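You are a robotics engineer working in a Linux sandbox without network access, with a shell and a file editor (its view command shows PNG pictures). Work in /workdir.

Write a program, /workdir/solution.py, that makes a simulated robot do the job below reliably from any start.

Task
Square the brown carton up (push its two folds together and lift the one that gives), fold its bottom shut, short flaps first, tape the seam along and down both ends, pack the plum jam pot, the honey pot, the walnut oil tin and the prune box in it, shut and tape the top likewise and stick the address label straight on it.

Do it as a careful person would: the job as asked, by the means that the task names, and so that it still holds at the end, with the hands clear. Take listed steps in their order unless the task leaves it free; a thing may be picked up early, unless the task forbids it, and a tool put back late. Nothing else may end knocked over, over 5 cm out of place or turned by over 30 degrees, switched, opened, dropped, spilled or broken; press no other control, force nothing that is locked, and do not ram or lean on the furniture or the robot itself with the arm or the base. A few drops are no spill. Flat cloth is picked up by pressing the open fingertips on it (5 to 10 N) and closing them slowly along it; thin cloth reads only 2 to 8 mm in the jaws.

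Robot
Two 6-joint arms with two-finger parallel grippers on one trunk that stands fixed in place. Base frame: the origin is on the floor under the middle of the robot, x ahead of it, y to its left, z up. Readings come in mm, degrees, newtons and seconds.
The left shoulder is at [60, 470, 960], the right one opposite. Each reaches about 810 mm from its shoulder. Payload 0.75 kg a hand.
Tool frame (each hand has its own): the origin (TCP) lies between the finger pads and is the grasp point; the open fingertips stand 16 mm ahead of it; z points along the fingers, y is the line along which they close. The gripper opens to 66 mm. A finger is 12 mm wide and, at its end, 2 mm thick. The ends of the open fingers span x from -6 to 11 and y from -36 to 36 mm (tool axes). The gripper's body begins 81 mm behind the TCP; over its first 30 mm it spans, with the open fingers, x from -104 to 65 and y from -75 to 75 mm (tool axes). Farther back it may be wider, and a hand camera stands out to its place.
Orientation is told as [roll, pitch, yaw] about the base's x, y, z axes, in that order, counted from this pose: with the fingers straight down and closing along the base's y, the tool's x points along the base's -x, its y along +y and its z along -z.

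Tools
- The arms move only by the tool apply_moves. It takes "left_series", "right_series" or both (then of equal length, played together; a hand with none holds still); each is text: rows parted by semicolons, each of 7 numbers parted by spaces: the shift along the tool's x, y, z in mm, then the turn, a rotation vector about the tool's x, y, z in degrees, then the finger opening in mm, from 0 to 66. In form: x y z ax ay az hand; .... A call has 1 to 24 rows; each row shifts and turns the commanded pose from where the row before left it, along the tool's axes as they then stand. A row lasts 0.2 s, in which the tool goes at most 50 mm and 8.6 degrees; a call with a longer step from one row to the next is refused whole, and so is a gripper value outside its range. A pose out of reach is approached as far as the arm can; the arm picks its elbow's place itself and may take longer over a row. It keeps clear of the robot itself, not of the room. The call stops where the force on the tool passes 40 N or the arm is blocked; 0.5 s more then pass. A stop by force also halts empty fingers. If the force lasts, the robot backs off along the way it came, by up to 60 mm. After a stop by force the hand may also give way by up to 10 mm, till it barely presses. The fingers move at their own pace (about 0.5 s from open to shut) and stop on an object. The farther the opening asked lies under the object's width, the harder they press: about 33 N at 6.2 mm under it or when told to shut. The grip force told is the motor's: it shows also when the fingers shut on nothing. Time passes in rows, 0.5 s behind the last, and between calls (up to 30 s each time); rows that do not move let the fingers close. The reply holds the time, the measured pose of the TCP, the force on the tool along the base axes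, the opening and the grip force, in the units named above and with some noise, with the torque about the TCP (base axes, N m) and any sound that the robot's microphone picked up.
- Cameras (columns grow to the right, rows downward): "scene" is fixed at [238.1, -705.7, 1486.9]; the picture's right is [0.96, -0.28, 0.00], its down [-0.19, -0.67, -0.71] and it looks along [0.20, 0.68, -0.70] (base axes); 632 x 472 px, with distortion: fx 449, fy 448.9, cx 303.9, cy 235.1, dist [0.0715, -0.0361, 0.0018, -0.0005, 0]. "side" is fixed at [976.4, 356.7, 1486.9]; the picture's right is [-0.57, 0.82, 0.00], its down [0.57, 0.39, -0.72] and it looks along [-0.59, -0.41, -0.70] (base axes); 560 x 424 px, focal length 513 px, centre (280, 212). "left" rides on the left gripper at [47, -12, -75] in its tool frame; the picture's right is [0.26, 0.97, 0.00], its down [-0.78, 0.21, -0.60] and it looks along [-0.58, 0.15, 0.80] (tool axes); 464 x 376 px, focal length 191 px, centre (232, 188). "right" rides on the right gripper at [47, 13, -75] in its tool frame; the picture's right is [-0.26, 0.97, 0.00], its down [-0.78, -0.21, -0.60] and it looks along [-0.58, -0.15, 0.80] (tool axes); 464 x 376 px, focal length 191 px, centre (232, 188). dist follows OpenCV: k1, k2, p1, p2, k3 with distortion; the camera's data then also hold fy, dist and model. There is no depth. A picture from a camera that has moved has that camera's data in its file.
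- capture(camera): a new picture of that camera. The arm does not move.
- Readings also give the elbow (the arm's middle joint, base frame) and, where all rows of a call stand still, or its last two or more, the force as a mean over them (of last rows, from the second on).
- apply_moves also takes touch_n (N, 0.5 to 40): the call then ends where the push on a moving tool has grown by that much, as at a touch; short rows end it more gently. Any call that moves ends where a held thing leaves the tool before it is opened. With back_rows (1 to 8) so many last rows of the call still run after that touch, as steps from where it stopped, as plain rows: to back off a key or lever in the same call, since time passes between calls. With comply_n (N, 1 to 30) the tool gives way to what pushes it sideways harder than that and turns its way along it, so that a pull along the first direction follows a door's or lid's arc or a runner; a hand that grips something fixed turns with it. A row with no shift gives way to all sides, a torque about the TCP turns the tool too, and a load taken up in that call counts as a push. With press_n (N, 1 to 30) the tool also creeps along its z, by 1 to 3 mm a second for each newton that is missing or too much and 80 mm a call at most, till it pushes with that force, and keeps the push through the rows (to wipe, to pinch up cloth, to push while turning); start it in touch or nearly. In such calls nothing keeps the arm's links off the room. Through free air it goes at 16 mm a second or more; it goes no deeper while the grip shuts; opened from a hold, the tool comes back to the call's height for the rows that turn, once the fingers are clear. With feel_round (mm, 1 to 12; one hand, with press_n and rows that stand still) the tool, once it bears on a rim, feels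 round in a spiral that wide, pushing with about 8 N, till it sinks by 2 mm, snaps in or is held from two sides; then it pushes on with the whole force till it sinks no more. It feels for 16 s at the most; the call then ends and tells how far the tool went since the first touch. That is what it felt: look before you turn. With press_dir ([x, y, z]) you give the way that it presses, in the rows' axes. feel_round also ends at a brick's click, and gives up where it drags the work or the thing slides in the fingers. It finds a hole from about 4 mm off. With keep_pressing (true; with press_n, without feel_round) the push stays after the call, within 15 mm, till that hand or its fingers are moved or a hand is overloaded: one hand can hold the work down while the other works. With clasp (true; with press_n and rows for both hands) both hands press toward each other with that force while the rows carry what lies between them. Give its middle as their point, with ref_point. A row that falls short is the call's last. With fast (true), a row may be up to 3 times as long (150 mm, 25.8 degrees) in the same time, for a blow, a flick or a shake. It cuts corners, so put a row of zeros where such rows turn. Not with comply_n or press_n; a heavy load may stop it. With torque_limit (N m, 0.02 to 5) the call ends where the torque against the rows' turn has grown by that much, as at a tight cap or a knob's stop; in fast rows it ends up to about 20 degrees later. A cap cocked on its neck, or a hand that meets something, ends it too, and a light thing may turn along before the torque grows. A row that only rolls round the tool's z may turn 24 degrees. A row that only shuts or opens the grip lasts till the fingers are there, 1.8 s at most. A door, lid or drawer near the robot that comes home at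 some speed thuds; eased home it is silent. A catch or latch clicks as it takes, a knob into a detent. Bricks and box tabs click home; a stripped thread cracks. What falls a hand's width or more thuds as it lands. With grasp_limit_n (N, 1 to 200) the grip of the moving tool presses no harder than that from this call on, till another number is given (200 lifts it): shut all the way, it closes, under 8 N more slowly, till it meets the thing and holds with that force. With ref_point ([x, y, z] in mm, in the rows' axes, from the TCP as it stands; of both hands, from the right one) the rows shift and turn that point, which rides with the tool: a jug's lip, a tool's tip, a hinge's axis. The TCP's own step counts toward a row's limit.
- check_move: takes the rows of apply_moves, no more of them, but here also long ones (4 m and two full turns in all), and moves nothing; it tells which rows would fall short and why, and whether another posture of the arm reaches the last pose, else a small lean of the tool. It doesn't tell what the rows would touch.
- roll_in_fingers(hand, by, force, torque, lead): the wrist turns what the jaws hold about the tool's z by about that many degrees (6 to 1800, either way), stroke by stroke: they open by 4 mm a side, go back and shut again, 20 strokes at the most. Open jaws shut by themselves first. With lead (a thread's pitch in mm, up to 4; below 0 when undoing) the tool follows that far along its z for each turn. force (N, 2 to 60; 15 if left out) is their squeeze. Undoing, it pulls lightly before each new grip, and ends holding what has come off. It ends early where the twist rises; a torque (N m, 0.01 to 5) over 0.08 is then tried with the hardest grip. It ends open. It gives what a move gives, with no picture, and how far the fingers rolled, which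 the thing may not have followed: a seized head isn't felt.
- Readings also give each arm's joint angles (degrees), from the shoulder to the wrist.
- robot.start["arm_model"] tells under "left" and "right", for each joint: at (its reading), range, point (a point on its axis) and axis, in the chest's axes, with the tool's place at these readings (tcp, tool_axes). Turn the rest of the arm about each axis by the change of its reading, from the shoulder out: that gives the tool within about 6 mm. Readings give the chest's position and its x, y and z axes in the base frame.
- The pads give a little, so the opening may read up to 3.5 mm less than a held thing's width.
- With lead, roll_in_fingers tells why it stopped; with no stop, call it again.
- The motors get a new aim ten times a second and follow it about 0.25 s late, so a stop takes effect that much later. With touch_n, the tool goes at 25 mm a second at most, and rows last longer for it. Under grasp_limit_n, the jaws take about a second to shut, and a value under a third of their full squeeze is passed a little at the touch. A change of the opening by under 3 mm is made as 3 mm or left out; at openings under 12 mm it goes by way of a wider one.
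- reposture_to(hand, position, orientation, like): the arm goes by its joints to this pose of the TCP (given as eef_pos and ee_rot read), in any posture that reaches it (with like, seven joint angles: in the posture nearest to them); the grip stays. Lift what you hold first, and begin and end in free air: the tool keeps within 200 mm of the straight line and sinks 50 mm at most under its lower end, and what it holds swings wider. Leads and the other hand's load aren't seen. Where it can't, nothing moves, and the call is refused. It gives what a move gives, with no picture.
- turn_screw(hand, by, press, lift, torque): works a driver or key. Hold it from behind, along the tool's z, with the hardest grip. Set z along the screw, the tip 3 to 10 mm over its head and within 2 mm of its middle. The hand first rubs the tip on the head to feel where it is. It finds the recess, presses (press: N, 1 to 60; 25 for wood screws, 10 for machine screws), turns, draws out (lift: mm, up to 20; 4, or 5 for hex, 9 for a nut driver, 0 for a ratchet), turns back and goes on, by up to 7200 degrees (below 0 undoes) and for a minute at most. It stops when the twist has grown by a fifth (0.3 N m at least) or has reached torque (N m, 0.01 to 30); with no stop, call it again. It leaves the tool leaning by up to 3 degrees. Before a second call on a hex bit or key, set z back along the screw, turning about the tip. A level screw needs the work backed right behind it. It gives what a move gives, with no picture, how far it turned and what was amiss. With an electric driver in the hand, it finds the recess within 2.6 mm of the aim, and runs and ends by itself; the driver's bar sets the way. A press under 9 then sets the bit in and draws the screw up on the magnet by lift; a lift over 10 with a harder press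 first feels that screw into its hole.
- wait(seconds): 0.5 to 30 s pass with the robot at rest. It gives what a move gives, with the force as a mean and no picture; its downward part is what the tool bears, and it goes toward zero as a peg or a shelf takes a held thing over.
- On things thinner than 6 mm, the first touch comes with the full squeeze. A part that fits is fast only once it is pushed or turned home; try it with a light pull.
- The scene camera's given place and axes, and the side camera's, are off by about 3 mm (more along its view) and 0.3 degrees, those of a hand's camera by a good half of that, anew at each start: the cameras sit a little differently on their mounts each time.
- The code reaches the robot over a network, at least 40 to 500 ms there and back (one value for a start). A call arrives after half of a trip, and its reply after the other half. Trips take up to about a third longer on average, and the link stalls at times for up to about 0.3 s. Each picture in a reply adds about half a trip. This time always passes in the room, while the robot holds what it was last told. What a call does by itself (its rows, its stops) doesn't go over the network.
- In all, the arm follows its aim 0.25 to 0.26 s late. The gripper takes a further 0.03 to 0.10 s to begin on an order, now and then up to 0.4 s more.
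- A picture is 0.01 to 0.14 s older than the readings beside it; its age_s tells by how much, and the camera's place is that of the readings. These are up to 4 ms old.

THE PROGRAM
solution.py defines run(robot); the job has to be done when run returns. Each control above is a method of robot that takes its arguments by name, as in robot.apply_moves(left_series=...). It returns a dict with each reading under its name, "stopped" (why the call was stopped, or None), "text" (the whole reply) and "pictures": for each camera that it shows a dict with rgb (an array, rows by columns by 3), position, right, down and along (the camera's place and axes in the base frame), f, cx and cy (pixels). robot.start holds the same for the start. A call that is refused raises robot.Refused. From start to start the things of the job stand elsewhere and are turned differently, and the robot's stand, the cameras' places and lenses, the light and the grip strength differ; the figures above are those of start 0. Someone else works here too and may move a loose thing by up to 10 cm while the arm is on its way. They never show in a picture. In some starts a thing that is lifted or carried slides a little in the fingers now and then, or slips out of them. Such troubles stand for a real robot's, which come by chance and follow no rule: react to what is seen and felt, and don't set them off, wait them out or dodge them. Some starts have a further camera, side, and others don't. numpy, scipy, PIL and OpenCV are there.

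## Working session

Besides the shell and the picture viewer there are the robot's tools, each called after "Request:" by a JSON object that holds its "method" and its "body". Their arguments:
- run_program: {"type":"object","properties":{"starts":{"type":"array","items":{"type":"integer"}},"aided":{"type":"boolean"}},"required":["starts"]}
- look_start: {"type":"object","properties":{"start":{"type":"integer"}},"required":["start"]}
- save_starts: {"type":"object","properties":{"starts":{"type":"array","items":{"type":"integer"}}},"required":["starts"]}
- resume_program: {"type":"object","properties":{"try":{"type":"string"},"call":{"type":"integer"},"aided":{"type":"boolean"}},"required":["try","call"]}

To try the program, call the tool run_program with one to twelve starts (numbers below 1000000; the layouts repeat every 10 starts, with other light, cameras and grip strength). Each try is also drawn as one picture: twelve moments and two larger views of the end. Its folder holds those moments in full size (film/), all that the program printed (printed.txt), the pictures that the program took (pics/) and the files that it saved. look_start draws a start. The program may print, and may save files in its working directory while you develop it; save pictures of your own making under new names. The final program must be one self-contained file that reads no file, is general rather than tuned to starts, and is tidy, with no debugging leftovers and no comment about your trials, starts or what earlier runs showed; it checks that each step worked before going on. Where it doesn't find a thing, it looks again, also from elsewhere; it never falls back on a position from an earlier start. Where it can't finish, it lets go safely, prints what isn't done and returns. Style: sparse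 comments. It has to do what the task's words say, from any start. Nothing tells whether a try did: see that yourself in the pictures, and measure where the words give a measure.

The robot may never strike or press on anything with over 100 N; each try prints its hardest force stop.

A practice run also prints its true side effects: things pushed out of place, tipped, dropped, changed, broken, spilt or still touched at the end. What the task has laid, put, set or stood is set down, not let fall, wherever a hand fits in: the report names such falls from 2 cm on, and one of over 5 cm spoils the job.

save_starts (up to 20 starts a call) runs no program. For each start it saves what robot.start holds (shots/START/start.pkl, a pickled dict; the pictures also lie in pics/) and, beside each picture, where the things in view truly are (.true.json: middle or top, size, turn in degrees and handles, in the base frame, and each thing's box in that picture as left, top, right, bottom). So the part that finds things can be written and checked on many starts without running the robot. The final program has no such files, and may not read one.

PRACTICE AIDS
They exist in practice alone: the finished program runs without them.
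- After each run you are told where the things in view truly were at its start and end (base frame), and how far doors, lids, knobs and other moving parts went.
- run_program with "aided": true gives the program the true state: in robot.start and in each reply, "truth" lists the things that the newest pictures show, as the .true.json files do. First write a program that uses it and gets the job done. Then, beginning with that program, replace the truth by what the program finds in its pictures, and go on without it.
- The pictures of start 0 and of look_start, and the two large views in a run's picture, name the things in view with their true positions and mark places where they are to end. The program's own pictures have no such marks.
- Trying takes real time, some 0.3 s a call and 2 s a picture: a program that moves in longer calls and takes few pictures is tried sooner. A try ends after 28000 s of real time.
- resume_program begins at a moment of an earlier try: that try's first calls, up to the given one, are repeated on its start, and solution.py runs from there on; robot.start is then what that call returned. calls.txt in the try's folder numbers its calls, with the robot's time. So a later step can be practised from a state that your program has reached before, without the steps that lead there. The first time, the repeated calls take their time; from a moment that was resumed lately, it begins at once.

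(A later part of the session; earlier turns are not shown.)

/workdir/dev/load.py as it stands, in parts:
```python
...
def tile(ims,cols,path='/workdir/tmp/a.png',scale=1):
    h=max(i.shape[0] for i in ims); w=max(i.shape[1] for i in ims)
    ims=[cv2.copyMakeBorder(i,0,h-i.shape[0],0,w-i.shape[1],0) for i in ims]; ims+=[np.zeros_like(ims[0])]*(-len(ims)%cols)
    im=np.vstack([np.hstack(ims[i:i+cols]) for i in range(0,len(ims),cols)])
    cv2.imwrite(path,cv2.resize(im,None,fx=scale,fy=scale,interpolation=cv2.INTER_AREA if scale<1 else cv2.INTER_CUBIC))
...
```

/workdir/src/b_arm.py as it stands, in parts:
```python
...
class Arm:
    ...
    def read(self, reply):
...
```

```bash
cd /workdir; cat src/i_tape.py src/j_pack.py; cat dev/load.py dev/dry.py; cat solution.py
```

```text
GUN_WEIGHT = 4.5


class Taping:
    def gun_grasps(self):
        return [self.gun @ Pose((182, 33.5, -1), rot_x(-lean) @ rot_y(-slant) @ rot_z(180))
                for slant in (36, 29, 22) for lean in (18, 15, 21, 12, 24, 9)]

    def take_gun(self):
        left = self.left
        self.find_gun()
        left.grip = 44
        boxes = self.things.pop('gun')
        grasp = self.roomy(left, self.gun_grasps(), 22)[0]
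        self.things['gun'] = boxes
        self.travel(left, [grasp.ahead(-60) + 20 * Z, grasp], wrist=1)
        del self.things['gun']
        self.move(left, [grasp.ahead(-45), grasp.ahead(-15)], speed=12)
        self.settle({left: grasp}, tolerance=2)
        self.set_grip(left, 0)
        self.hold = Pose((183, 33.5, -3), rot_y(-47) @ rot_z(180))
        left.load = self.hold.inv @ GUN
        inward = (left.shoulder - grasp.p) * vec(1, 1, 0)
        drawn = lambda reach, up: grasp + unit(inward) * max(0, norm(inward) - reach) + up * Z
        # The shoulder cannot lift the gun at full stretch.
        self.move(left, [(drawn(615, 8), 0, Z), (drawn(604, 35), 0, GUN_WEIGHT * Z), drawn(598, 80), drawn(560, 200)], speed=10)

    def rolling(self, along, up, slope, forward=0.0, upward=0.0):
        """Waypoint with the roller's axle at this place by the seam and the gun's handle rising at this slope."""
        gun = self.top @ Pose((along, 0, up + 2), rot_x(90) @ rot_z(slope))
        return gun @ self.hold, 0, self.top.R @ vec(forward, 0, GUN_WEIGHT + upward)

    def roll(self, *stations, free=None):
        self.lead({self.left: [self.rolling(*station) for station in stations]}, free=free)

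    def run_tape(self):
        left, right = self.left, self.right
        seam = self.top.R[:, 0]
        self.travel(left, [self.rolling(*station)[0] for station in
                           ((-150, -50, 95), (-124, 0, 90), (-110, 22, 85), (0, 12, 80), (110, 12, 60), (124, -40, 25))], wrist=1)
        self.check_hold()
        self.settle({left: self.rolling(-140, -60, 95)[0]}, tolerance=2.5)
        self.roll((-124, -60, 95), (-116, -60, 95, 2), (-116, -60, 95, 3), (-116, -40, 95, 3, 3), (-116, -20, 95, 2, 3),
                  (-116, -5, 95, 2, 3), (-116, 10, 92, 2, 3), (-113, 20, 90, 2, 3), (-103, 22, 90, 2, 1), (-92, 14, 88, 3, -3))
        self.roll((-80, 11, 88, 3, -6), free=Z)
        self.check_hold()
        self.move(right, [(right.aim + 25 * Z, OPEN, 0 * Z), right.aim.ahead(-50) + vec(50, -60, 20)], speed=15)
        self.roll(*[(along, 11, slope, 2, -5) for along, slope in ((-50, 85), (-25, 85), (0, 85), (30, 80), (60, 72), (85, 66))], free=Z)
        self.check_hold()
        steady = lambda up: self.top @ at_tip(vec(-55, 0, up), slanted(15, -42))
        self.move(right, steady(50))
        self.lead({right: [steady(20), (steady(5), OPEN, -4 * Z)]})
        self.press({right: -13 * Z})
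        self.roll((100, 12, 60, 2, -3), (113, 14, 50, 2, -2), free=Z)
        self.roll((126, 11, 40, 2, -1), (129, -2, 32, 0, -2), (124, -18, 30, -1, -2))
        self.roll((122, -38, 30, -2, -2), (122, -56, 30, -3, -2), free=seam)
        self.check_hold()
        self.move(left, [self.rolling(*station) for station in ((150, -56, 35), (185, -35, 42), (180, 50, 42))], speed=10)
        self.move(right, [(right.aim + 25 * Z, OPEN, 0 * Z), right.aim.ahead(-50) + vec(50, -60, 20)], speed=15)

    def return_gun(self):
        left = self.left
        self.check_hold()
        home = self.gun_home
        places = [home @ Pose(-shift * Y, rot_z(-turn)) @ Pose(self.hold.p, rot_x(-lean) @ self.hold.R)
                  for lean in range(6, 28, 3) for turn in (0, 3, 6) for shift in (0, 8, 16)]
        place = self.roomy(left, places, 16)[0]
        self.travel(left, [place + 120 * Z, place], wrist=1)
        self.lead({left: [place + up * Z for up in (60, 30, 14, 6)]})
        self.move(left, (place + left.lag, 0, 0 * Z), rest=1)
        self.set_grip(left, 45)
        left.load, left.push_at = np.zeros((0, 3)), TIP
        self.move(left, [left.aim.ahead(-30), left.aim.ahead(-60) + 30 * Z], speed=12)
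        self.find_gun()
# Where each thing goes, along and across the seam, and the turns and leans with which the hand fits in there.
SLOTS = {'plum jam pot': (5, -44, [(85, 18)]), 'honey pot': (5, 44, [(90, -13)]),
         'walnut oil tin': (70, 0, [(180, 14), (0, -13)]), 'prune box': (-62, 0, [(0, 14), (180, -11)])}


class Packing:
    def clasping(self, place, roll, tilt, twist=0.0, out=0.0, force=10.0):
        """Waypoints of both hands on the end walls of the carton, rolled by this much from bottom up."""
        frame = place @ Pose(R=rot_x(180 - roll))
        return {arm: (at_tip(frame @ vec(sign * (113.5 + 22 * sind(abs(tilt)) + out), 0, 15),
                             rot_z(twist) @ frame.R @ axes(vec(-sign * cosd(tilt), 0, sind(tilt)), y=-Z)),
                      40, -sign * force * frame.R[:, 0]) for arm, sign in zip(self.arms, (1, -1))}

    def turn_over(self):
        together = lambda steps: {arm: [step[arm] for step in steps] for arm in self.arms}
        aloft, goal = Pose((420, -20, 928), rot_z(90)), STATIONS[TOP] + (HEIGHT / 2 + 2) * Z
        here = lambda: self.top - HEIGHT / 2 * Z
        rolling = [self.clasping(aloft, 180 * k, 36 * (max(0, 1 - 3 * k) - max(0, 3 * k - 2))) for k in np.linspace(0, 1, 13)]
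        way = lambda: [self.clasping(here() @ Pose(25 * Z, rot_z(10)), 0, 36, 6), *rolling, self.clasping(goal + 30 * Z, 180, -36, 6)]
        for arm in (self.right, self.left):
            self.approach(arm, 40, [step[arm][0] for step in (self.clasping(here() + 45 * Z, 0, 36, 6, 24), *way())])
        self.look()
        self.lead(together([self.clasping(here() + 15 * Z, 0, 36, 6, 16, 0)]), speed=15)
        self.settle({arm: pose for arm, (pose, *_) in self.clasping(here(), 0, 36, 6, 8).items()}, tolerance=2.5)
        self.lead(together([self.clasping(here(), 0, 36, 6, 0, force) for force in (2, 10)]))
        self.follow({arm: [(pose + arm.lag, *rest) for pose, *rest in route] for arm, route in together(way()).items()}, speed=14)
        self.lead(together([self.clasping(goal + up * Z, 180, -36, 6) for up in (15, 6, 0)]))
        self.follow(together([self.clasping(goal + up * Z, 180, -36, 6, out, 0) for up, out in ((0, 0), (15, 22), (70, 28))]), speed=10)
        self.look(Carton(goal, self.carton.shear, {(side, BOTTOM): 90 for side in LONG + SHORT}))

    def within_reach(self, pose, reach):
        """The pose leaned toward the left shoulder by as much as the arm needs."""
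        pivot = np.cross(Z, unit((self.left.shoulder - pose.p) * vec(1, 1, 0)))
        leaned = [pose.turned(angle * pivot, pose.p) for angle in range(0, 40, 2)]
        return next((each for each in leaned if norm(each.ahead(-self.left.hand).p - self.left.shoulder) < reach), leaned[-1])

    def pack(self, name):
        left, (_, width, height), (along, across, ways) = self.left, GOODS[name], SLOTS[name]
        floor = lambda: Pose((*self.carton.pose.p[:2], TABLE + 7), self.top.R) @ Pose((along, across, 0))
        over = lambda place, up: self.within_reach(floor() @ place + up * Z, 565 if up > 80 else 575)
        thing, places = self.find_thing(name), {}
        for turn, lean in ways:
            hold = Pose((height - 6) * Z, axes(vec(-sind(lean), 0, -cosd(lean)), x=X))
            for angle in floor().yaw + turn + np.arange(-120, 121, 20) if 'pot' in name else (thing.yaw, thing.yaw + 180):
                places[Pose(thing.p, rot_z(angle)) @ hold] = Pose(R=rot_z(turn)) @ hold
        del self.things[name]
        left.grip = min(OPEN, width + 22)
        route = lambda pick: [pick + 70 * Z, pick, pick + 190 * Z] + [over(places[pick], up) for up in (175, 120, 0)]
        picks = [pick for pick in places if left.can_follow(route(pick))]
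        pick = self.travel(left, *map(route, self.roomy(left, picks, 18, 120)))[1]
        place = places[pick]
        pick = pick + self.find_thing(name).p - thing.p
        del self.things[name]
        self.lead({left: [pick + up * Z for up in (65, 45, 30, 12, 0)]})
        self.set_grip(left, 0)
        self.move(left, [pick + 30 * Z, pick + 190 * Z, over(place, 175)], speed=25)
        self.look()
        self.move(left, over(place, 120), speed=25)
        self.lead({left: [over(place, up) for up in (90, 76, 74)]}, speed=15)
        self.lead({left: [over(place, up) for up in (45, 20)]}, speed=10)
        self.settle({left: over(place, 1)}, tolerance=3)
        self.set_grip(left, width + 9)
        self.move(left, [left.aim + 30 * Z, over(place, 100), over(place, 150)], speed=15, rest=1)
        self.look()

    def pack_all(self):
        self.travel(self.right, at_tip(vec(440, -190, 1010), slanted(100, -45)))
        for name in GOODS:
            self.pack(name)
import glob as _g
for _f in sorted(_g.glob('/workdir/src/*.py')): exec(compile(open(_f).read(),_f,'exec'))
import pickle,os,json,time,sys
np.set_printoptions(precision=1,suppress=True,linewidth=200)
def fake_body(n):
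    class R: start=pickle.load(open(f'/workdir/shots/{n}/start.pkl','rb'))
    return Body(R)
def set_cal(arms,values):
    for arm,own in zip(arms,values.reshape(2,18)):
        arm.offsets, arm.mount = own[:6], Pose.small(own[12:]); arm.base = Pose(arm.shoulder) @ Pose.small(own[6:12]) @ Pose(-arm.shoulder); arm.pose=arm.pose_at(arm.q)
def ortho(v,z,x0,x1,y0,y1,s,grid=50):
    xs=np.arange(x1,x0,-1/s); ys=np.arange(y1,y0,-1/s)
    P=np.stack([*np.meshgrid(xs,ys,indexing='ij'),np.full((len(xs),len(ys)),z)],-1); uv=v.project(P).astype(np.float32)
    im=cv2.remap(v.rgb[:,:,::-1].copy(),uv[...,0],uv[...,1],cv2.INTER_CUBIC)
    if grid:
        for x in range(int(np.ceil(x0/grid)*grid),int(x1),grid):
            cv2.line(im,(0,int((x1-x)*s)),(im.shape[1],int((x1-x)*s)),(255,255,0),1); cv2.putText(im,str(x),(2,int((x1-x)*s)-2),0,0.4,(255,255,255))
        for y in range(int(np.ceil(y0/grid)*grid),int(y1),grid):
            cv2.line(im,(int((y1-y)*s),0),(int((y1-y)*s),im.shape[0]),(255,255,0),1); cv2.putText(im,str(y),(int((y1-y)*s)+2,12),0,0.4,(255,255,255))
    return im
def tile(ims,cols,path='/workdir/tmp/a.png',scale=1):
    h=max(i.shape[0] for i in ims); w=max(i.shape[1] for i in ims)
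    ims=[cv2.copyMakeBorder(i,0,h-i.shape[0],0,w-i.shape[1],0) for i in ims]; ims+=[np.zeros_like(ims[0])]*(-len(ims)%cols)
    im=np.vstack([np.hstack(ims[i:i+cols]) for i in range(0,len(ims),cols)])
    cv2.imwrite(path,cv2.resize(im,None,fx=scale,fy=scale,interpolation=cv2.INTER_AREA if scale<1 else cv2.INTER_CUBIC))
def load_view(path):
    d=pickle.load(open(path,'rb')); v=View.__new__(View); v.__dict__.update(d); v.pose=Pose(*d['pose']); v.arm=d['arm']; return v
class DevMixin:
    """call counting, marks, truth, saved views"""
    n=0; truth={}
    def call(s,control,**k):
        r=super().call(control,**k); s.n+=1; s.last=r; s.last_control=control
        if r.get('truth'): s.truth={t['name'].replace('brown carton','c'):t for t in r['truth']}
        if control!='capture':
            pickle.dump((s.n,r['t'],bool(r.get('stopped')),[(a.q,a.aim_q,a.force,np.array(r.get(a.name+'_torque',[0,0,0])),a.width) for a in s.arms]),open('log.pkl','ab'))
            extra=[l for l in r['text'].split('\n') if l.strip() and not l.startswith(('t:','left_','right_','chest')) and 'joints allow' not in l and 'stops so far' not in l]
            if extra or r.get('stopped'): print('  >>',s.n,str(r.get('stopped'))[:70],[e[:110] for e in extra if not e.startswith('stopped')])
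        return r
    def mark(s,tag=''):
        if s.last_control=='capture': s.call('wait',seconds=0.5)
        def flat(o):
            if isinstance(o,Pose): return ('#P',o.p,o.R)
            if isinstance(o,Arm): return ('#A',o.name)
            if isinstance(o,dict): return {flat(k):flat(v) for k,v in o.items()}
            if isinstance(o,list): return [flat(v) for v in o]
            if type(o).__name__ in globals() and hasattr(o,'__dict__') and not isinstance(o,type): return ('#O',type(o).__name__,flat(o.__dict__))
            if isinstance(o,tuple): return ('#T',tuple(flat(v) for v in o))
            return o
        st=flat({k:v for k,v in s.__dict__.items() if k not in('robot','last','arms','left','right')}); arms=[flat(a.__dict__) for a in s.arms]
        pickle.dump((st,arms),open(f'state_{s.n}.pkl','wb')); print('MARK',tag,s.n)
    @classmethod
    def resume(cls,robot,run,n):
        s=cls.__new__(cls); st,arms=pickle.load(open(f'/workdir/runs/{run}/state_{n}.pkl','rb'))
        s.arms=[Arm.__new__(Arm),Arm.__new__(Arm)]; s.left,s.right=s.arms
        def un(o):
            if isinstance(o,tuple):
                if o[0]=='#P': return Pose(o[1],o[2])
                if o[0]=='#A': return s.arms[o[1]=='right']
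                if o[0]=='#T': return tuple(un(v) for v in o[1])
                if o[0]=='#O': x=globals()[o[1]].__new__(globals()[o[1]]); x.__dict__.update(un(o[2])); return x
            if isinstance(o,dict): return {un(k):un(v) for k,v in o.items()}
            if isinstance(o,list): return [un(v) for v in o]
            return o
        for a,d in zip(s.arms,arms): a.__dict__.update(un(d))
        s.__dict__.update(un(st)); s.robot=robot
        for a in s.arms:
            if not hasattr(a,'sent'): a.sent=a.aim_nominal; a.push=np.zeros(3); a.push_at=TIP
            if not hasattr(a,'lag'): a.lag=np.zeros(3)
            if not hasattr(a,'slip'): a.slip=np.zeros(6)
            if not hasattr(a,'load'): a.load=np.zeros((0,3))
        if not hasattr(s,'things'): s.things={'goods':[(Pose((450,310,770)),vec(130,100,32))],'gun':[(Pose((677,211,769)),vec(63,154,29))],'feeder':[(Pose((445,-340,778)),vec(80,60,38))]}
        if robot is not None: s.last=robot.start
        return s
    def pic(s,cam,tag=None):
        name=cam if isinstance(cam,str) else cam.name
        v=View(s.call('capture',camera=name)['pictures'][name],{'left':s.left,'right':s.right}.get(name))
        s.keep(v,tag); return v
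    def keep(s,v,tag=None):
        pickle.dump(dict(rgb=v.rgb,lens=v.lens,dist=v.dist,pose=(v.pose.p,v.pose.R),arm=v.arm and v.arm.name,truth=s.truth,tools=[(a.pose.p,a.pose.R,a.width) for a in s.arms]),open(f'v{s.n:04d}{"_"+tag if tag else ""}.pkl','wb'))
    def show(s,tag='',*names):
        o=[''.join(w[0] for w in n.split()[1:])+f"={t['now']:.0f}" for n,t in s.truth.items() if 'now' in t]
        c=s.truth.get('c'); print(tag,s.n,(c['centre'],c['yaw'],c['tilt']) if c else '',' '.join(o),*[(t['centre'],t['yaw'],t['tilt']) for n,t in s.truth.items() if any(k in n for k in names)])
    def snap(s,tag='',guess=None,cams=('scene',)):
        t={}
        for c in cams: s.pic(c); t.update(s.truth)
        s.truth=t
        if type(s.robot).__name__=='Fake': s.c=guess or s.c; s.things['carton']=s.c.boxes(); return s.c
        s.c=true_carton(t,guess or s.c); s.things['carton']=s.c.boxes(); print(tag,s.n,desc(s.c)); return s.c
    def st(s,a,tag=''): print(' ',tag,a.name[0],a.pose.p,'e',a.pose.p-a.aim.p,'de',to_rotvec(a.pose.R@a.aim.R.T),'f',a.force,'w',a.width,'q',a.q.round().astype(int))
    def goto(s,a,pose,flip=False):
        q=[q for q in a.solutions(pose) if (q[4]<0)==flip]
        if not q: raise Failure(f'no posture {pose.p}')
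        s.swing(a,q[0])
class Dev(DevMixin,Traveller):
    @classmethod
    def fresh(cls,robot,n):
        s=cls(robot); set_cal(s.arms,pickle.load(open(f'/workdir/dev/cal{n}.pkl','rb')))
        dx,dy,dw={3:(2,-6,-0.6),14:(5.5,0.5,0.3)}[n]; g=(Pose((473+dx,-40+dy,0),rot_z(dw))@Pose((-473,40,0))).inv
        for a in s.arms: a.base=g@a.base; a.pose=a.pose_at(a.q)
        return s
def tip(p,R): return Pose.placing(TIP,np.asarray(p,float),R)
def cam_aim(a,pos,target,down):
    cam=Pose(vec(47,-12,-75),axes(vec(-.58,.15,.8),x=vec(.26,.97,0))) if a.name=='left' else Pose(vec(47,13,-75),axes(vec(-.58,-.15,.8),x=vec(-.26,.97,0)))
    return Pose(pos,axes(np.asarray(target,float)-pos,y=np.asarray(down,float)))@cam.inv
def gunpose(p,az,beta):
    t=heading(az); return Pose(p,np.column_stack([cosd(beta)*t+sind(beta)*Z,-sind(beta)*t+cosd(beta)*Z,np.cross(t,Z)]))
def look_pose(a,pos,target,down=Z,off=18):
    P=cam_aim(a,pos,target,down); right=unit(np.cross(down,np.asarray(target,float)-pos))
    return P.turned(-off*right,np.asarray(pos,float))
def rate(a,poses):
    o=[]
    for q in a.solutions(poses[0]):
        p=a.track(dense(poses),q)
        if p is not None: o.append((round(min(a.margin(x) for x in p)),round(min(abs(x[4]) for x in p)),bool(q[4]<0),p))
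    return o
def gap(a,qa,ga,c,qc,gc):
    from scipy.spatial.distance import cdist
    (A,ra),(B,rb)=a.shell(qa,ga),c.shell(qc,gc); return (cdist(A,B)-ra[:,None]-rb).min()
def read_log(run):
    o=[]; f=open(_g.glob(f'/workdir/runs/{run}*/log.pkl')[0],'rb')
    while True:
        try: o.append(pickle.load(f))
        except EOFError: return o
def jac(a,q):
    P=a.nominal(q); J=[]
    for e in np.eye(6):
        Q=a.nominal(q+0.01*e); J.append(np.r_[(Q.p-P.p)/1000/np.radians(0.01),to_rotvec(Q.R@P.R.T)/0.01])
    return np.array(J).T
def true_carton(truth,guess):
    """fit the model to the listed parts"""
    obs=[]; folds=dict(guess.folds); sh=guess.shear
    for n,t in truth.items():
        w=n.split()
        if w[0]!='c' or len(w)==2: continue
        if len(w)==1: obs.append((lambda c:c.wall('front').p,t['centre']))
        elif w[2]=='wall': obs.append((lambda c,s=w[1]:c.wall(s).p,t['centre'])); sh=t['now'] if w[1]!='back' else 180-t['now']
        else:
            e=TOP if w[2]=='top' else BOTTOM; folds[w[1],e]=t['now']
            obs.append((lambda c,s=w[1],e=e:c.hinge(s,e).p,t['pivot'])); obs.append((lambda c,s=w[1],e=e:c.flap(s,e)@vec(0,0,38),t['centre']))
    mk=lambda x:Carton(guess.pose@Pose.small(x),sh,folds)
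    r=least_squares(lambda x:np.concatenate([f(mk(x))-p for f,p in obs]+[1e-3*x]),np.zeros(6))
    if np.abs(r.fun).max()>2.5: print('  truth fit',np.abs(r.fun).max().round(1))
    return mk(r.x)
def desc(c):
    P=c.pose; return f"p{P.p} az{P.yaw:.1f} up{P.R[:,2].round(2).tolist()} sh{c.shear:.0f} "+' '.join(f"{s[0]}{'t' if e>0 else 'b'}={v:.0f}" for (s,e),v in c.folds.items() if abs(v)>2)
def lying(x,y,yaw=0,shear=2): 
    c=Carton(Pose(R=axes(X,x=Y)),shear); return c.but(Pose((x,y,742),rot_z(yaw))@Pose(-c.wall('front').p)@c.pose)
def upright(x,y,az,shear=90,folds=None,end=BOTTOM,gap=0): return Carton(Pose((x,y,0),rot_z(az)@rot_x(180*(end==BOTTOM))),shear,folds).resting(gap)
GUNPTS=np.vstack([block((-12,170),(0,30),(-29,29),step=25),block((174,294),(23,43),(-20,20),step=25)]+[vec(103,60,0)+50*heading(a)+Z*z for a in range(0,360,30) for z in (-25,25)])
def true_gun(t,guess):
    t=t['red tape gun']
    def f(x):
        G=guess@Pose.small(x); r=[G@vec(140,50.5,0)-t['centre'],(np.degrees(np.arccos(np.clip(-G.R[2,2],-1,1)))-t['tilt'])*np.ones(1),1e-2*x]
        if abs(G.R[2,0])<0.93: r.append(cosd(np.degrees(np.arcsin(G.R[2,0])))*wrap(G.yaw-180-t['yaw'])*np.ones(1))
        else: r.append(np.zeros(1))
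        if 'handles' in t: r.append(G@vec(234,33.5,0)-t['handles'][0])
        return np.concatenate(r)
    return guess@Pose.small(least_squares(f,np.zeros(6)).x)

class TruthEyes:
    cams=('scene',); known={}
    @property
    def real(s): return type(s.robot).__name__!='Fake'
    def look(s,guess=None,tag=None):
        import sys
        s.c=s.carton; s.carton=s.snap(tag or sys._getframe(1).f_code.co_name,guess or s.carton,cams=s.cams); return s.carton
    @classmethod
    def fresh(cls,robot,n,layout=None):
        s=Dev.fresh.__func__(cls,robot,n); T={}; layout=n%10 if layout is None else layout
        for f in _g.glob(f'/workdir/shots/{layout}/pics/*.true.json')+_g.glob(f'/workdir/shots/1{layout}/pics/*.true.json'):
            for t in json.load(open(f))['things']: T[t['name']]=t
        c=T['brown carton']; s.carton=lying(*c['centre'][:2],c['yaw']+90); s.things['carton']=s.carton.boxes(); s.known=T
        x,y,w={0:(724,195,5),5:(710,190,5),6:(703,182,0),7:(708,193,0),8:(708,175,-3),9:(690,187,4)}.get(layout,(692,186,0))
        s.gun=s.gun_home=Pose.placing(vec(103,60.5,0),vec(x-5,y-12,769),rot_z(w)@np.column_stack([Y,X,-Z])); s.things['gun']=[(s.gun@Pose((140,50,0)),vec(154,63,29))]
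        for name in GOODS: s.note_thing(name)
        s.note_label(); return s
    def note_thing(s,name):
        t=s.known[name]; P=Pose((*t['centre'][:2],740),rot_z(t['yaw']+90)); s.things[name]=[(P+GOODS[name][2]/2*Z,GOODS[name]/2)]; return P
    def note_label(s):
        t=s.known['address label']; s.label=Pose(t['centre'],rot_z(t['yaw']+90)); s.things['feeder']=[(s.label@Pose((36,0,-37)),vec(60,60,38))]; return s.label
    def update(s,name,cams):
        if s.real:
            for c in cams:
                s.pic(c)
                if name in s.truth: s.known[name]=s.truth[name]; break
    def find_thing(s,name): s.update(name,('left','side','scene')); return s.note_thing(name)
    def find_label(s): s.update('address label',('right','scene')); return s.note_label()
    def find_gun(s):
        if s.real:
            s.pic('left')
            if 'red tape gun' in s.truth: s.known['red tape gun']=s.truth['red tape gun']
            s.gun=true_gun(s.known,s.gun); print('   gun',s.gun.p,s.gun.yaw)
        s.things['gun']=[(s.gun@Pose((140,50,0)),vec(154,63,29))]
    def check_hold(s):
        L=s.left
        if s.real:
            s.pic('left'); t=dict(s.truth); s.pic('side'); t.update(s.truth); g=true_gun(t,L.pose@s.hold.inv); h=g.inv@L.pose; c=true_carton(t,s.carton)
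            print('   H',s.n,h.p,to_rotvec(h.R@rot_z(180)),'roller',s.top.inv@g.p,'rigid',s.top.inv@(L.pose@s.hold.inv.p),'carton',s.top.inv@c.pose.p,round(c.pose.yaw,1),[round(v) for k,v in c.folds.items() if k[1]==s.end])
            s.hold=Pose(h.p,rot_y(to_rotvec(h.R@rot_z(180))[1])@rot_z(180)); s.carton=c
        L.push_at=s.hold.inv.p
class DevJob(DevMixin,TruthEyes,Squaring,Shutting,Taping,Packing,Traveller):
    def roomy(s,arm,poses,enough,lift=0):
        o=super().roomy(arm,poses,enough,lift); pts=np.vstack([hand_points(arm.grip),arm.load])
        k=[i for i,p in enumerate(poses) if any(p is x for x in o)]; W=o[0]@pts+np.linspace(0*Z,lift*Z,5)[:,None]; d={n:distance(W,v).min() for n,v in s.things.items()}; n=min(d,key=d.get)
        print('   roomy',sys._getframe(1).f_code.co_name,k[:4],n,round(d[n])); return o
# kinematic dry run of solution.py: python dev/dry.py [start] [-v]; prints per job step: min q2, min margin, min |q4|, min arm gap, min furniture clearance
import sys,os,runpy
exec(open('/workdir/dev/load.py').read())
stats={}
LOW={'call','send','play','follow','move','lead','settle','press','set_grip','swing','reposture','travel','approach','reply','apply_moves','reposture_to','wait','<genexpr>','<listcomp>','carry','roll'}
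class Fake:
    dry=True
    class Refused(Exception): pass
    def __init__(s,n):
        s.start=pickle.load(open(f'/workdir/shots/{n}/start.pkl','rb')); s.truth=json.load(open(f'/workdir/shots/{n}/pics/000_scene.true.json'))['things']; s.order=[]
    def reply(s,**k):
        b=sys._getframe(2).f_locals['self']; r=dict(stopped=None,text='',t=0,truth=s.truth)
        for a in b.arms:
            P=a.nominal(a.aim_q); r.update({a.name+'_eef_pos':P.p,a.name+'_ee_rot':Rotation.from_matrix(P.R@DOWN).as_euler('xyz',degrees=True),a.name+'_joint angles':np.insert(a.aim_q,2,0),a.name+'_contact_force':[0,0,0],a.name+'_grip_width':max(a.grip,3.0)})
        (A,ra),(B,rb)=[a.shell(a.aim_q,a.grip) for a in b.arms]; d=(cdist(A,B)-ra[:,None]-rb).min()
        f=sys._getframe(1)
        while f.f_code.co_name in LOW: f=f.f_back
        key=f.f_code.co_name
        if not s.order or s.order[-1][0]!=key: s.order.append([key,np.full(9,999.),0])
        fur=[min((norm(np.maximum(np.abs(fr.inv@P)-h,0))-rr).min() for fr,h in FURNITURE[1:]) for P,rr in ((A,ra),(B,rb))]
        v=np.r_[[a.aim_q[2]+a.offsets[2] for a in b.arms],[a.margin(a.aim_q) for a in b.arms],[abs(a.aim_q[4]) for a in b.arms],d,fur]
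        if os.environ.get('STEP')==key: print('   line',f.f_lineno,' '.join(f'{x:4.0f}' for x in v),b.left.aim@TIP,b.right.aim@TIP,file=sys.stderr)
        s.order[-1][1]=np.minimum(s.order[-1][1],v); s.order[-1][2]+=1
        return r
    def apply_moves(s,**k):
        for key,v in k.items():
            if key.endswith('series'):
                for row in v.split(';'):
                    x=np.array(row.split(),float); assert norm(x[:3])<=50 and norm(x[3:6])<=8.6,(key,x)
        return s.reply()
    def wait(s,**k): return s.reply()
    def reposture_to(s,**k):
        b=sys._getframe(1).f_locals['self']; a=[a for a in b.arms if a.name==k['hand']][0]; a.aim_q=np.delete(k['like'],2); return s.reply()
    def capture(s,camera): return dict(pictures={camera:s.start['pictures'].get(camera,s.start['pictures']['scene'])},truth=s.truth)
os.makedirs('/workdir/tmp/dry',exist_ok=True); os.chdir('/workdir/tmp/dry')
import io,contextlib
F=Fake(int(sys.argv[1]) if len(sys.argv)>1 else 3)
try:
    with contextlib.redirect_stdout(io.StringIO() if '-v' not in sys.argv else sys.stdout) as o:
        runpy.run_path(os.environ.get('SOL','/workdir/solution.py'))['run'](F)
finally:
    print('step               calls  q2 L,R  margin   |q4|   gap  furniture')
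    for k,v,n in F.order:
        bad=min(v[:2])<48 or min(v[2:4])<7 or min(v[4:6])<8 or v[6]<22 or min(v[7:])<5
        if bad or '-a' in sys.argv: print(f'{k:18s} {n:3d} ',' '.join(f'{x:4.0f}' for x in v),'<<' if bad else '')
print('dry ok',sum(o[2] for o in F.order),'calls')
exec(open('/workdir/dev/load.py').read())
def run(robot):
    b=DevJob.resume(robot,'068_start3',205)
    b.take_gun(); b.mark('gun'); b.run_tape(); b.look(); b.mark('taped'); b.return_gun(); b.mark('gun back')
    b.turn_over(); b.mark('turned'); b.spread_flaps(); b.mark('spread'); b.pack_all(); b.mark('packed')
    b.fold_short_flaps(); b.mark('short'); b.fold_long_flaps(); b.mark('held')
    b.take_gun(); b.mark('gun'); b.run_tape(); b.look(); b.mark('taped'); b.return_gun(); b.mark('gun back')
```

```bash
cd /workdir; cat runs/012_start3/solution.py; ls runs/012_start3 runs/012_start3/pics | head -60; cat runs/012_start3/calls.txt | tail -5; ls runs | tail -70 | tr '\n' ' '; cat runs/013*/solution.py | head -50
```

```text
import sys; sys.path.insert(0,'/workdir/dev')
from base import *
def run(robot):
    b=Bot(robot); L=b.L; R=b.Rr; rng=np.random.default_rng(1)
    b.pic('scene','p_scene0')
    b.go(R=(V(300,-400,1050),DOWN),v=45)
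    for a,sg in ((L,1),(R,-1)):
        n=0
        while n<30:
            p=V(rng.uniform(330,560),sg*rng.uniform(-60,330),rng.uniform(930,1050))
            z=az_el(rng.uniform(-180,180),-rng.uniform(45,90)); Rm=frame(z,x=az_el(rng.uniform(0,360),0))
            if (Rm@CAM[a.name][1][:,2])[2]>-0.45 or hand_pts(a.name,p,Rm,66)[:,0].max()>680: continue
            ok=True; q=a.q; rv=rotvec(a.cR.T@Rm)
            if np.linalg.norm(rv)>110: continue
            for k in np.linspace(0.1,1,10):
                q,e=a.kin.ik(a.cp+(p-a.cp)*k,a.cR@from_rotvec(rv*k),q)
                ok&=e<0.5 and q[4]>20 and q[2]>30 and (np.minimum(q-a.kin.rng[:,0],a.kin.rng[:,1]-q)>8).all()
            if not ok: continue
            b.go(**{a.name[0].upper():(p,Rm)},v=40,w=8); b.log('move')
            b.call('wait',seconds=1); b.log('wait')
            b.pic(a.name,f'p_{a.name}{n}'); n+=1
        b.repo(a,V(300,sg*450,1050),DOWN)
    b.pic('scene','p_scene1'); b.pic('side','p_side1')
    b.mark('end')
runs/012_start3:
calls.txt
film
film.png
p_left0.pkl
p_left1.pkl
p_left10.pkl
p_left11.pkl
p_left12.pkl
p_left13.pkl
p_left14.pkl
p_left15.pkl
p_left16.pkl
p_left17.pkl
p_left18.pkl
p_left19.pkl
p_left2.pkl
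p_left20.pkl
p_left21.pkl
p_left22.pkl
p_left23.pkl
p_left24.pkl
p_left25.pkl
p_left26.pkl
p_left27.pkl
p_left28.pkl
p_left29.pkl
p_left3.pkl
p_left4.pkl
p_left5.pkl
p_left6.pkl
p_left7.pkl
p_left8.pkl
p_left9.pkl
p_right0.pkl
p_right1.pkl
p_right10.pkl
p_right11.pkl
p_right12.pkl
p_right13.pkl
p_right14.pkl
p_right15.pkl
p_right16.pkl
p_right17.pkl
p_right18.pkl
p_right19.pkl
p_right2.pkl
p_right20.pkl
p_right21.pkl
p_right22.pkl
p_right23.pkl
p_right24.pkl
p_right25.pkl
p_right26.pkl
p_right27.pkl
p_right28.pkl
p_right29.pkl
p_right3.pkl
p_right4.pkl
p_right5.pkl
183 245.3 s capture
184 247.5 s reposture_to
185 247.6 s capture
186 247.7 s capture
187 248.8 s wait
009_start1 010_start1 011_start3 012_start14 012_start3 013_start3 014_start3 015_start3 016_start3 017_start3 018_start3 019_start3 020_start3 021_start3 022_start3 023_start3 024_start3 025_start3 026_start3 027_start3 028_start14 028_start3 028_start7 029_start3 030_start3 031_start3 032_start3 033_start3 034_start3 035_start3 036_start3 037_start3 038_start3 039_start3 040_start3 041_start3 042_start3 043_start3 044_start3 045_start3 046_start3 047_start3 048_start3 049_start3 050_start3 051_start3 052_start3 053_start3 054_start3 055_start3 056_start3 057_start3 058_start3 059_start3 060_start3 061_start3 062_start3 063_start3 064_start3 065_start3 066_start3 067_start3 068_start3 069_start3 070_start3 071_start3 072_start3 073_start3 074_start3 075_start3 exec(open('/workdir/dev/load.py').read())
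def run(robot):
    b=Dev.fresh(robot,3); L=b.left; R=b.right
    b.goto(R,Pose((300,-400,1050),DOWN))
    T=vec(635,65,775)
    for z,x,d in ((heading(-30,-60),Z,75),(heading(-80,-50),Z,70),(heading(-10,-45),Z,70),(heading(-45,-72),-X,60),(heading(-45,-72),-Y,60)):
        P=tip(T-d*z,axes(z,x=x))
        try:
            b.goto(L,P+40*Z); b.move(L,P); b.pic(L); b.move(L,P+60*Z)
        except Failure as e: print(e)
    P=Pose((659,245,765),axes(-Z,y=X))
    print(L.solutions(P),L.solutions(Pose(P.p,axes(-Z,y=-X))))
    b.mark()
```

```bash
cd /workdir; cat > tmp/t.py <<'E'
exec(open('/workdir/dev/load.py').read())
ims=[]
for n in (0,1,2,3,4,5):
    s=pickle.load(open(f'shots/{n}/start.pkl','rb'))
    ims.append(s['pictures']['scene']['rgb'][:,:,::-1].copy())
tile(ims,3,scale=0.78)
for n in range(20):
    s=pickle.load(open(f'shots/{n}/start.pkl','rb'))
    print(n,{k:(np.round(v['position']).tolist(),v['rgb'].shape[:2],round(v['f'])) for k,v in s['pictures'].items() if k in('scene','side')}, np.round(s['left_eef_pos']),np.round(s['right_eef_pos']))
E
python tmp/t.py
```

```text
0 {'scene': ([238.0, -706.0, 1487.0], (472, 632), 449), 'side': ([976.0, 357.0, 1487.0], (424, 560), 513)} [ 442.  335. 1017.] [ 282.  -58. 1068.]
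1 {'scene': ([159.0, -761.0, 1867.0], (472, 632), 644), 'side': ([-564.0, 983.0, 1824.0], (424, 560), 582)} [ 449.  384. 1046.] [351. -23. 958.]
2 {'scene': ([223.0, -787.0, 1862.0], (472, 632), 644), 'side': ([624.0, 599.0, 1601.0], (424, 560), 458)} [ 341.  241. 1006.] [ 346.  -66. 1008.]
3 {'scene': ([192.0, -581.0, 1552.0], (472, 632), 475), 'side': ([-898.0, -1273.0, 1998.0], (424, 560), 582)} [ 360.  305. 1020.] [ 282.  -62. 1083.]
4 {'scene': ([268.0, -673.0, 1483.0], (472, 632), 470), 'side': ([1000.0, -407.0, 1512.0], (424, 560), 422)} [ 439.  381. 1015.] [ 285.  -43. 1055.]
5 {'scene': ([-378.0, -830.0, 1532.0], (472, 632), 644), 'side': ([-900.0, -1400.0, 1994.0], (424, 560), 582)} [450. 396. 988.] [350. -40. 994.]
6 {'scene': ([-122.0, 1252.0, 1927.0], (472, 632), 644), 'side': ([743.0, -693.0, 1483.0], (424, 560), 409)} [ 347.  232. 1007.] [ 347.  -62. 1007.]
7 {'scene': ([210.0, -717.0, 1453.0], (472, 632), 599), 'side': ([992.0, 712.0, 1777.0], (424, 560), 582)} [370. 192. 986.] [338. -99. 980.]
8 {'scene': ([242.0, 544.0, 1658.0], (472, 632), 481), 'side': ([951.0, 156.0, 1658.0], (424, 560), 469)} [ 396.  344. 1012.] [349. -45. 958.]
9 {'scene': ([340.0, -755.0, 1466.0], (472, 632), 515), 'side': ([770.0, 619.0, 1553.0], (424, 560), 491)} [ 395.  214. 1001.] [349. -47. 958.]
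10 {'scene': ([-132.0, -964.0, 2173.0], (472, 632), 644), 'side': ([970.0, -87.0, 1605.0], (424, 560), 497)} [ 401.  238. 1008.] [ 282.  -61. 1078.]
11 {'scene': ([75.0, -905.0, 1689.0], (472, 632), 644), 'side': ([844.0, -902.0, 1689.0], (424, 560), 582)} [ 337.  246. 1012.] [ 288.  -15. 1040.]
12 {'scene': ([339.0, -622.0, 1558.0], (472, 632), 458), 'side': ([1096.0, -98.0, 1558.0], (424, 560), 474)} [ 449.  341. 1024.] [ 278.  -78. 1042.]
13 {'scene': ([367.0, -740.0, 1417.0], (472, 632), 486), 'side': ([545.0, 763.0, 1417.0], (424, 560), 509)} [ 372.  271. 1026.] [ 281.  -63. 1078.]
14 {'scene': ([178.0, -628.0, 1498.0], (472, 632), 476), 'side': ([36.0, -954.0, 2200.0], (424, 560), 582)} [ 334.  296. 1029.] [ 350.  -40. 1002.]
15 {'scene': ([284.0, -690.0, 1546.0], (472, 632), 470), 'side': ([1008.0, -358.0, 1546.0], (424, 560), 395)} [ 447.  383. 1012.] [ 286.  -32. 1056.]
16 {'scene': ([54.0, 474.0, 1650.0], (472, 632), 562), 'side': ([-247.0, -546.0, 1879.0], (424, 560), 582)} [ 428.  384. 1048.] [ 348.  -55. 1005.]
17 {'scene': ([211.0, -545.0, 1627.0], (472, 632), 496), 'side': ([914.0, 214.0, 1648.0], (424, 560), 484)} [ 360.  212. 1045.] [ 285.  -43. 1057.]
18 {'scene': ([-555.0, -867.0, 2002.0], (472, 632), 644), 'side': ([-18.0, 1183.0, 2036.0], (424, 560), 582)} [ 356.  219. 1063.] [346. -64. 980.]
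19 {'scene': ([356.0, -773.0, 1443.0], (472, 632), 516), 'side': ([943.0, 978.0, 1603.0], (424, 560), 582)} [ 406.  325. 1006.] [350. -46. 998.]
```

View /workdir/tmp/a.png

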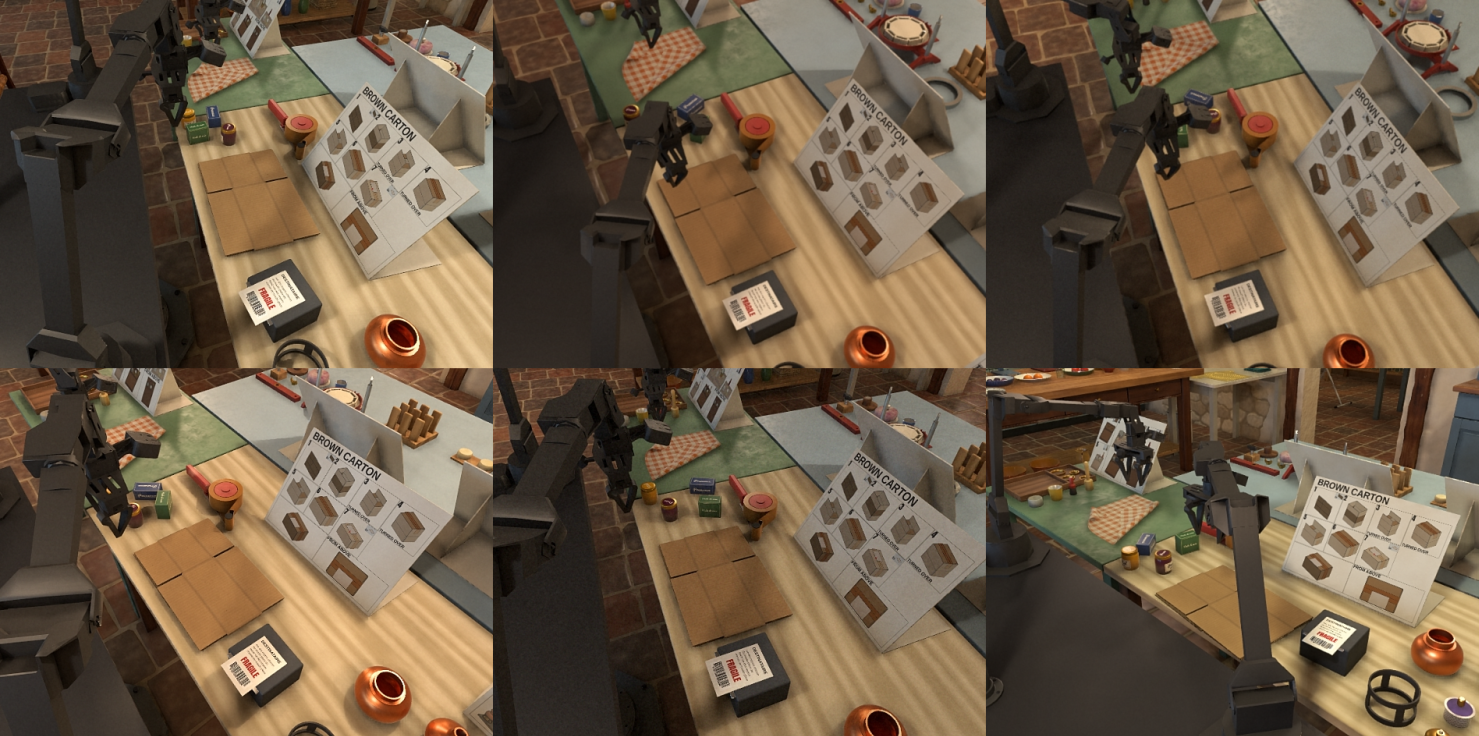

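```bash
cd /workdir; tail -2 runs/075_start3/calls.txt; sed -n 205p runs/075_start3/calls.txt; grep -c capture runs/075_start3/calls.txt; ls -la --time-style=full-iso runs/075_start3 | head -30; cat dev/ba3.py; cat dev/tips.py dev/crops.py
```

```text
576 807.5 s capture
577 808.6 s wait
205 271.8 s wait
74
total 39748
drwxr-xr-x  4 agent agent    4096 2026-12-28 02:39:59.123964128 +0000 .
drwxr-xr-x 79 agent agent    4096 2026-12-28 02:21:23.271917063 +0000 ..
-rw-r--r--  1 agent agent   13270 1970-01-01 00:00:00.000000000 +0000 calls.txt
drwxr-xr-x  2 agent agent    4096 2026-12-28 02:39:59.067964126 +0000 film
-rw-r--r--  1 agent agent 1607849 1970-01-01 00:00:00.000000000 +0000 film.png
-rw-r--r--  1 agent agent  220295 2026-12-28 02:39:17.509726409 +0000 log.pkl
drwxr-xr-x  2 agent agent    4096 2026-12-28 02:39:16.030813101 +0000 pics
-rw-r--r--  1 agent agent    5531 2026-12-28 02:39:17.513356882 +0000 printed.txt
-rw-r--r--  1 agent agent     503 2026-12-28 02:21:23.279138290 +0000 solution.py
-rw-r--r--  1 agent agent   20335 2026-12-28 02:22:09.974465299 +0000 state_216.pkl
-rw-r--r--  1 agent agent   19752 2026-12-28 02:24:48.403925716 +0000 state_263.pkl
-rw-r--r--  1 agent agent   16357 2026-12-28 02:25:17.988136097 +0000 state_275.pkl
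-rw-r--r--  1 agent agent   16476 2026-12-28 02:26:37.531391781 +0000 state_297.pkl
-rw-r--r--  1 agent agent   16507 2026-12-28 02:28:09.848189991 +0000 state_336.pkl
-rw-r--r--  1 agent agent   15445 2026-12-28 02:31:36.785524074 +0000 state_430.pkl
-rw-r--r--  1 agent agent   15520 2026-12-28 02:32:16.804655448 +0000 state_450.pkl
-rw-r--r--  1 agent agent   15447 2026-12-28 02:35:00.907951550 +0000 state_507.pkl
-rw-r--r--  1 agent agent   19422 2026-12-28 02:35:46.800340498 +0000 state_518.pkl
-rw-r--r--  1 agent agent   18689 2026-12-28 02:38:52.463089174 +0000 state_565.pkl
-rw-r--r--  1 agent agent   15426 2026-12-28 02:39:17.513356882 +0000 state_577.pkl
-rw-r--r--  1 agent agent  527183 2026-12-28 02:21:26.567754942 +0000 v0206.pkl
-rw-r--r--  1 agent agent  527053 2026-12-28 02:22:37.872174393 +0000 v0220.pkl
-rw-r--r--  1 agent agent  715975 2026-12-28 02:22:38.908516334 +0000 v0221.pkl
-rw-r--r--  1 agent agent  527053 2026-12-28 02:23:13.379623960 +0000 v0236.pkl
-rw-r--r--  1 agent agent  715975 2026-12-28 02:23:14.382923288 +0000 v0237.pkl
-rw-r--r--  1 agent agent  527176 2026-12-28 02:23:45.375891496 +0000 v0245.pkl
-rw-r--r--  1 agent agent  716098 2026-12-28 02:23:46.541219349 +0000 v0246.pkl
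-rw-r--r--  1 agent agent  527053 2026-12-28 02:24:25.448104407 +0000 v0258.pkl
-rw-r--r--  1 agent agent  715975 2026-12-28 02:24:26.744985805 +0000 v0259.pkl
import sys; sys.path.insert(0,'/workdir/dev')
from base import *
from scipy.optimize import least_squares
np.set_printoptions(precision=2)
for run in ('012_start3','012_start14'):
    out=pickle.load(open(f'tmp/poses_{run}.pkl','rb')); st=pickle.load(open(f'runs/{run}/state_187.pkl','rb')); log=st['mem']['log']
    for h,name in enumerate(('left','right')):
        K=Kin(st['model'][name]); o=out[30*h:30*h+30]; cp=CAM[name][0]
        Js=[];Es=[];G=[];Dr=[];prev=None
        for q,p,R,pt,Rt,n in o:
            pp,RR,pts,axs=K.fk(q,True); c=p+R@cp
            Js.append((np.vstack([np.cross(axs,c-pts).T*np.pi/180,axs.T]),R,c)); Es.append(np.r_[pt+Rt@cp-c,rotvec(Rt@R.T)])
            ms=[(0.8,(pts[1]+pts[2])/2,1),(0.7,(pts[2]+pts[4])/2,3),(0.9,pts[4]*0.55+pp*0.45,5)]
            G.append([sum(m*9.8e-3*np.cross(x-pts[j],-Z)@axs[j] for m,x,k in ms if j<=k) for j in range(6)])
            Dr.append(np.clip((q-prev)/2,-1,1) if prev is not None else np.zeros(6)); prev=q
        G=np.array(G);Dr=np.array(Dr);Es=np.array(Es); W=np.array([1,1,1,4,4,4.])
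        def sk(v): return np.array([[0,-v[2],v[1]],[v[2],0,-v[0]],[-v[1],v[0],0]])
        def blocks(i):
            J,R,c=Js[i]; Zr=np.zeros((3,3))
            return dict(off=(J,5),mount=(np.block([[R,Zr],[Zr,R]]),np.array([2,2,2,.25,.25,.25])),base=(np.block([[np.eye(3),-sk(c-V(450,0,900))*np.pi/180],[Zr,np.eye(3)]]),np.array([4,4,4,.4,.4,.4])),
                        sag=(J*G[i],1),lash=(J*Dr[i],1),gain=(J*(o[i][0]-[35,20,80,0,85,0])/100,2))
        for use in (['off'],['off','mount','base'],['off','mount','base','sag'],['off','mount','base','sag','lash'],['off','mount','base','sag','lash','gain']):
            A=np.vstack([np.hstack([blocks(i)[u][0] for u in use])*W[:,None] for i in range(30)]); y=(Es*W).ravel()
            s=np.concatenate([np.ones(6)*blocks(0)[u][1] for u in use]); w=np.ones(len(y))
            for _ in range(5):
                x=np.linalg.solve((A.T*w)@A+np.diag(1/s**2),(A.T*w)@y); w=1/(1+((A@x-y)/2)**2)
            r=(A@x-y).reshape(30,6)/W
            print(run,name,len(use),'res',1.48*np.median(np.abs(r),0))
            if len(use) in(1,5,6): print('    ',*[f'{u}{x[6*k:6*k+6]}' for k,u in enumerate(use)])
# python dev/tips.py RUN statefile_n from to : tips in the carton's top frame (of that state)
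import sys
exec(open('/workdir/dev/load.py').read())
run=os.path.basename(_g.glob(f'/workdir/runs/{sys.argv[1]}*')[0]); src=sys.argv[2].split('/'); 
b=DevJob.resume(None,run if len(src)==1 else os.path.basename(_g.glob(f'/workdir/runs/{src[0]}*')[0]),int(src[-1])); T=b.top.inv if '-w' not in sys.argv else Pose()
for n,t,st,arms in read_log(sys.argv[1]):
    if int(sys.argv[3])<=n<=int(sys.argv[4]):
        print(n,f'{t:.0f}','STOP' if st else '',*[f"| {np.round(T@(a.pose_at(x[0])@TIP)).astype(int)} e{np.round(T.R@(a.pose_at(x[0])@TIP-a.pose_at(x[1])@TIP)).astype(int)} w{x[4]:.0f} f{np.round(T.R@x[2]).astype(int)}" for a,x in zip(b.arms,arms)])
# python dev/crops.py RUN cam x y z half scale cols [n n n] -> tmp/a.png ; cam in scene|side|left|right
import sys
exec(open('/workdir/dev/load.py').read())
run,cam=sys.argv[1:3]; x,y,z,h,sc,cols=map(float,sys.argv[3:9]); want=[int(a) for a in sys.argv[9:]]; ims=[]; h=int(h)
for p in sorted(_g.glob(f'/workdir/runs/{run}*/v*.pkl')):
    v=load_view(p); n=int(os.path.basename(p)[1:5]); name=v.arm or ('scene' if v.rgb.shape[1]>600 else 'side')
    if name not in cam.split(',') or want and n not in want: continue
    im=v.rgb[:,:,::-1]
    if h:
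        c=v.project(vec(x,y,z)).astype(int); im=cv2.copyMakeBorder(im,h,h,h,h,0)[max(0,c[1]):max(0,c[1])+2*h,max(0,c[0]):max(0,c[0])+2*h]
    im=cv2.resize(im,None,fx=sc,fy=sc,interpolation=cv2.INTER_CUBIC if sc>1 else cv2.INTER_AREA); cv2.putText(im,str(n),(3,14),0,0.5,(255,255,0)); ims.append(im)
tile(ims,int(cols))
```

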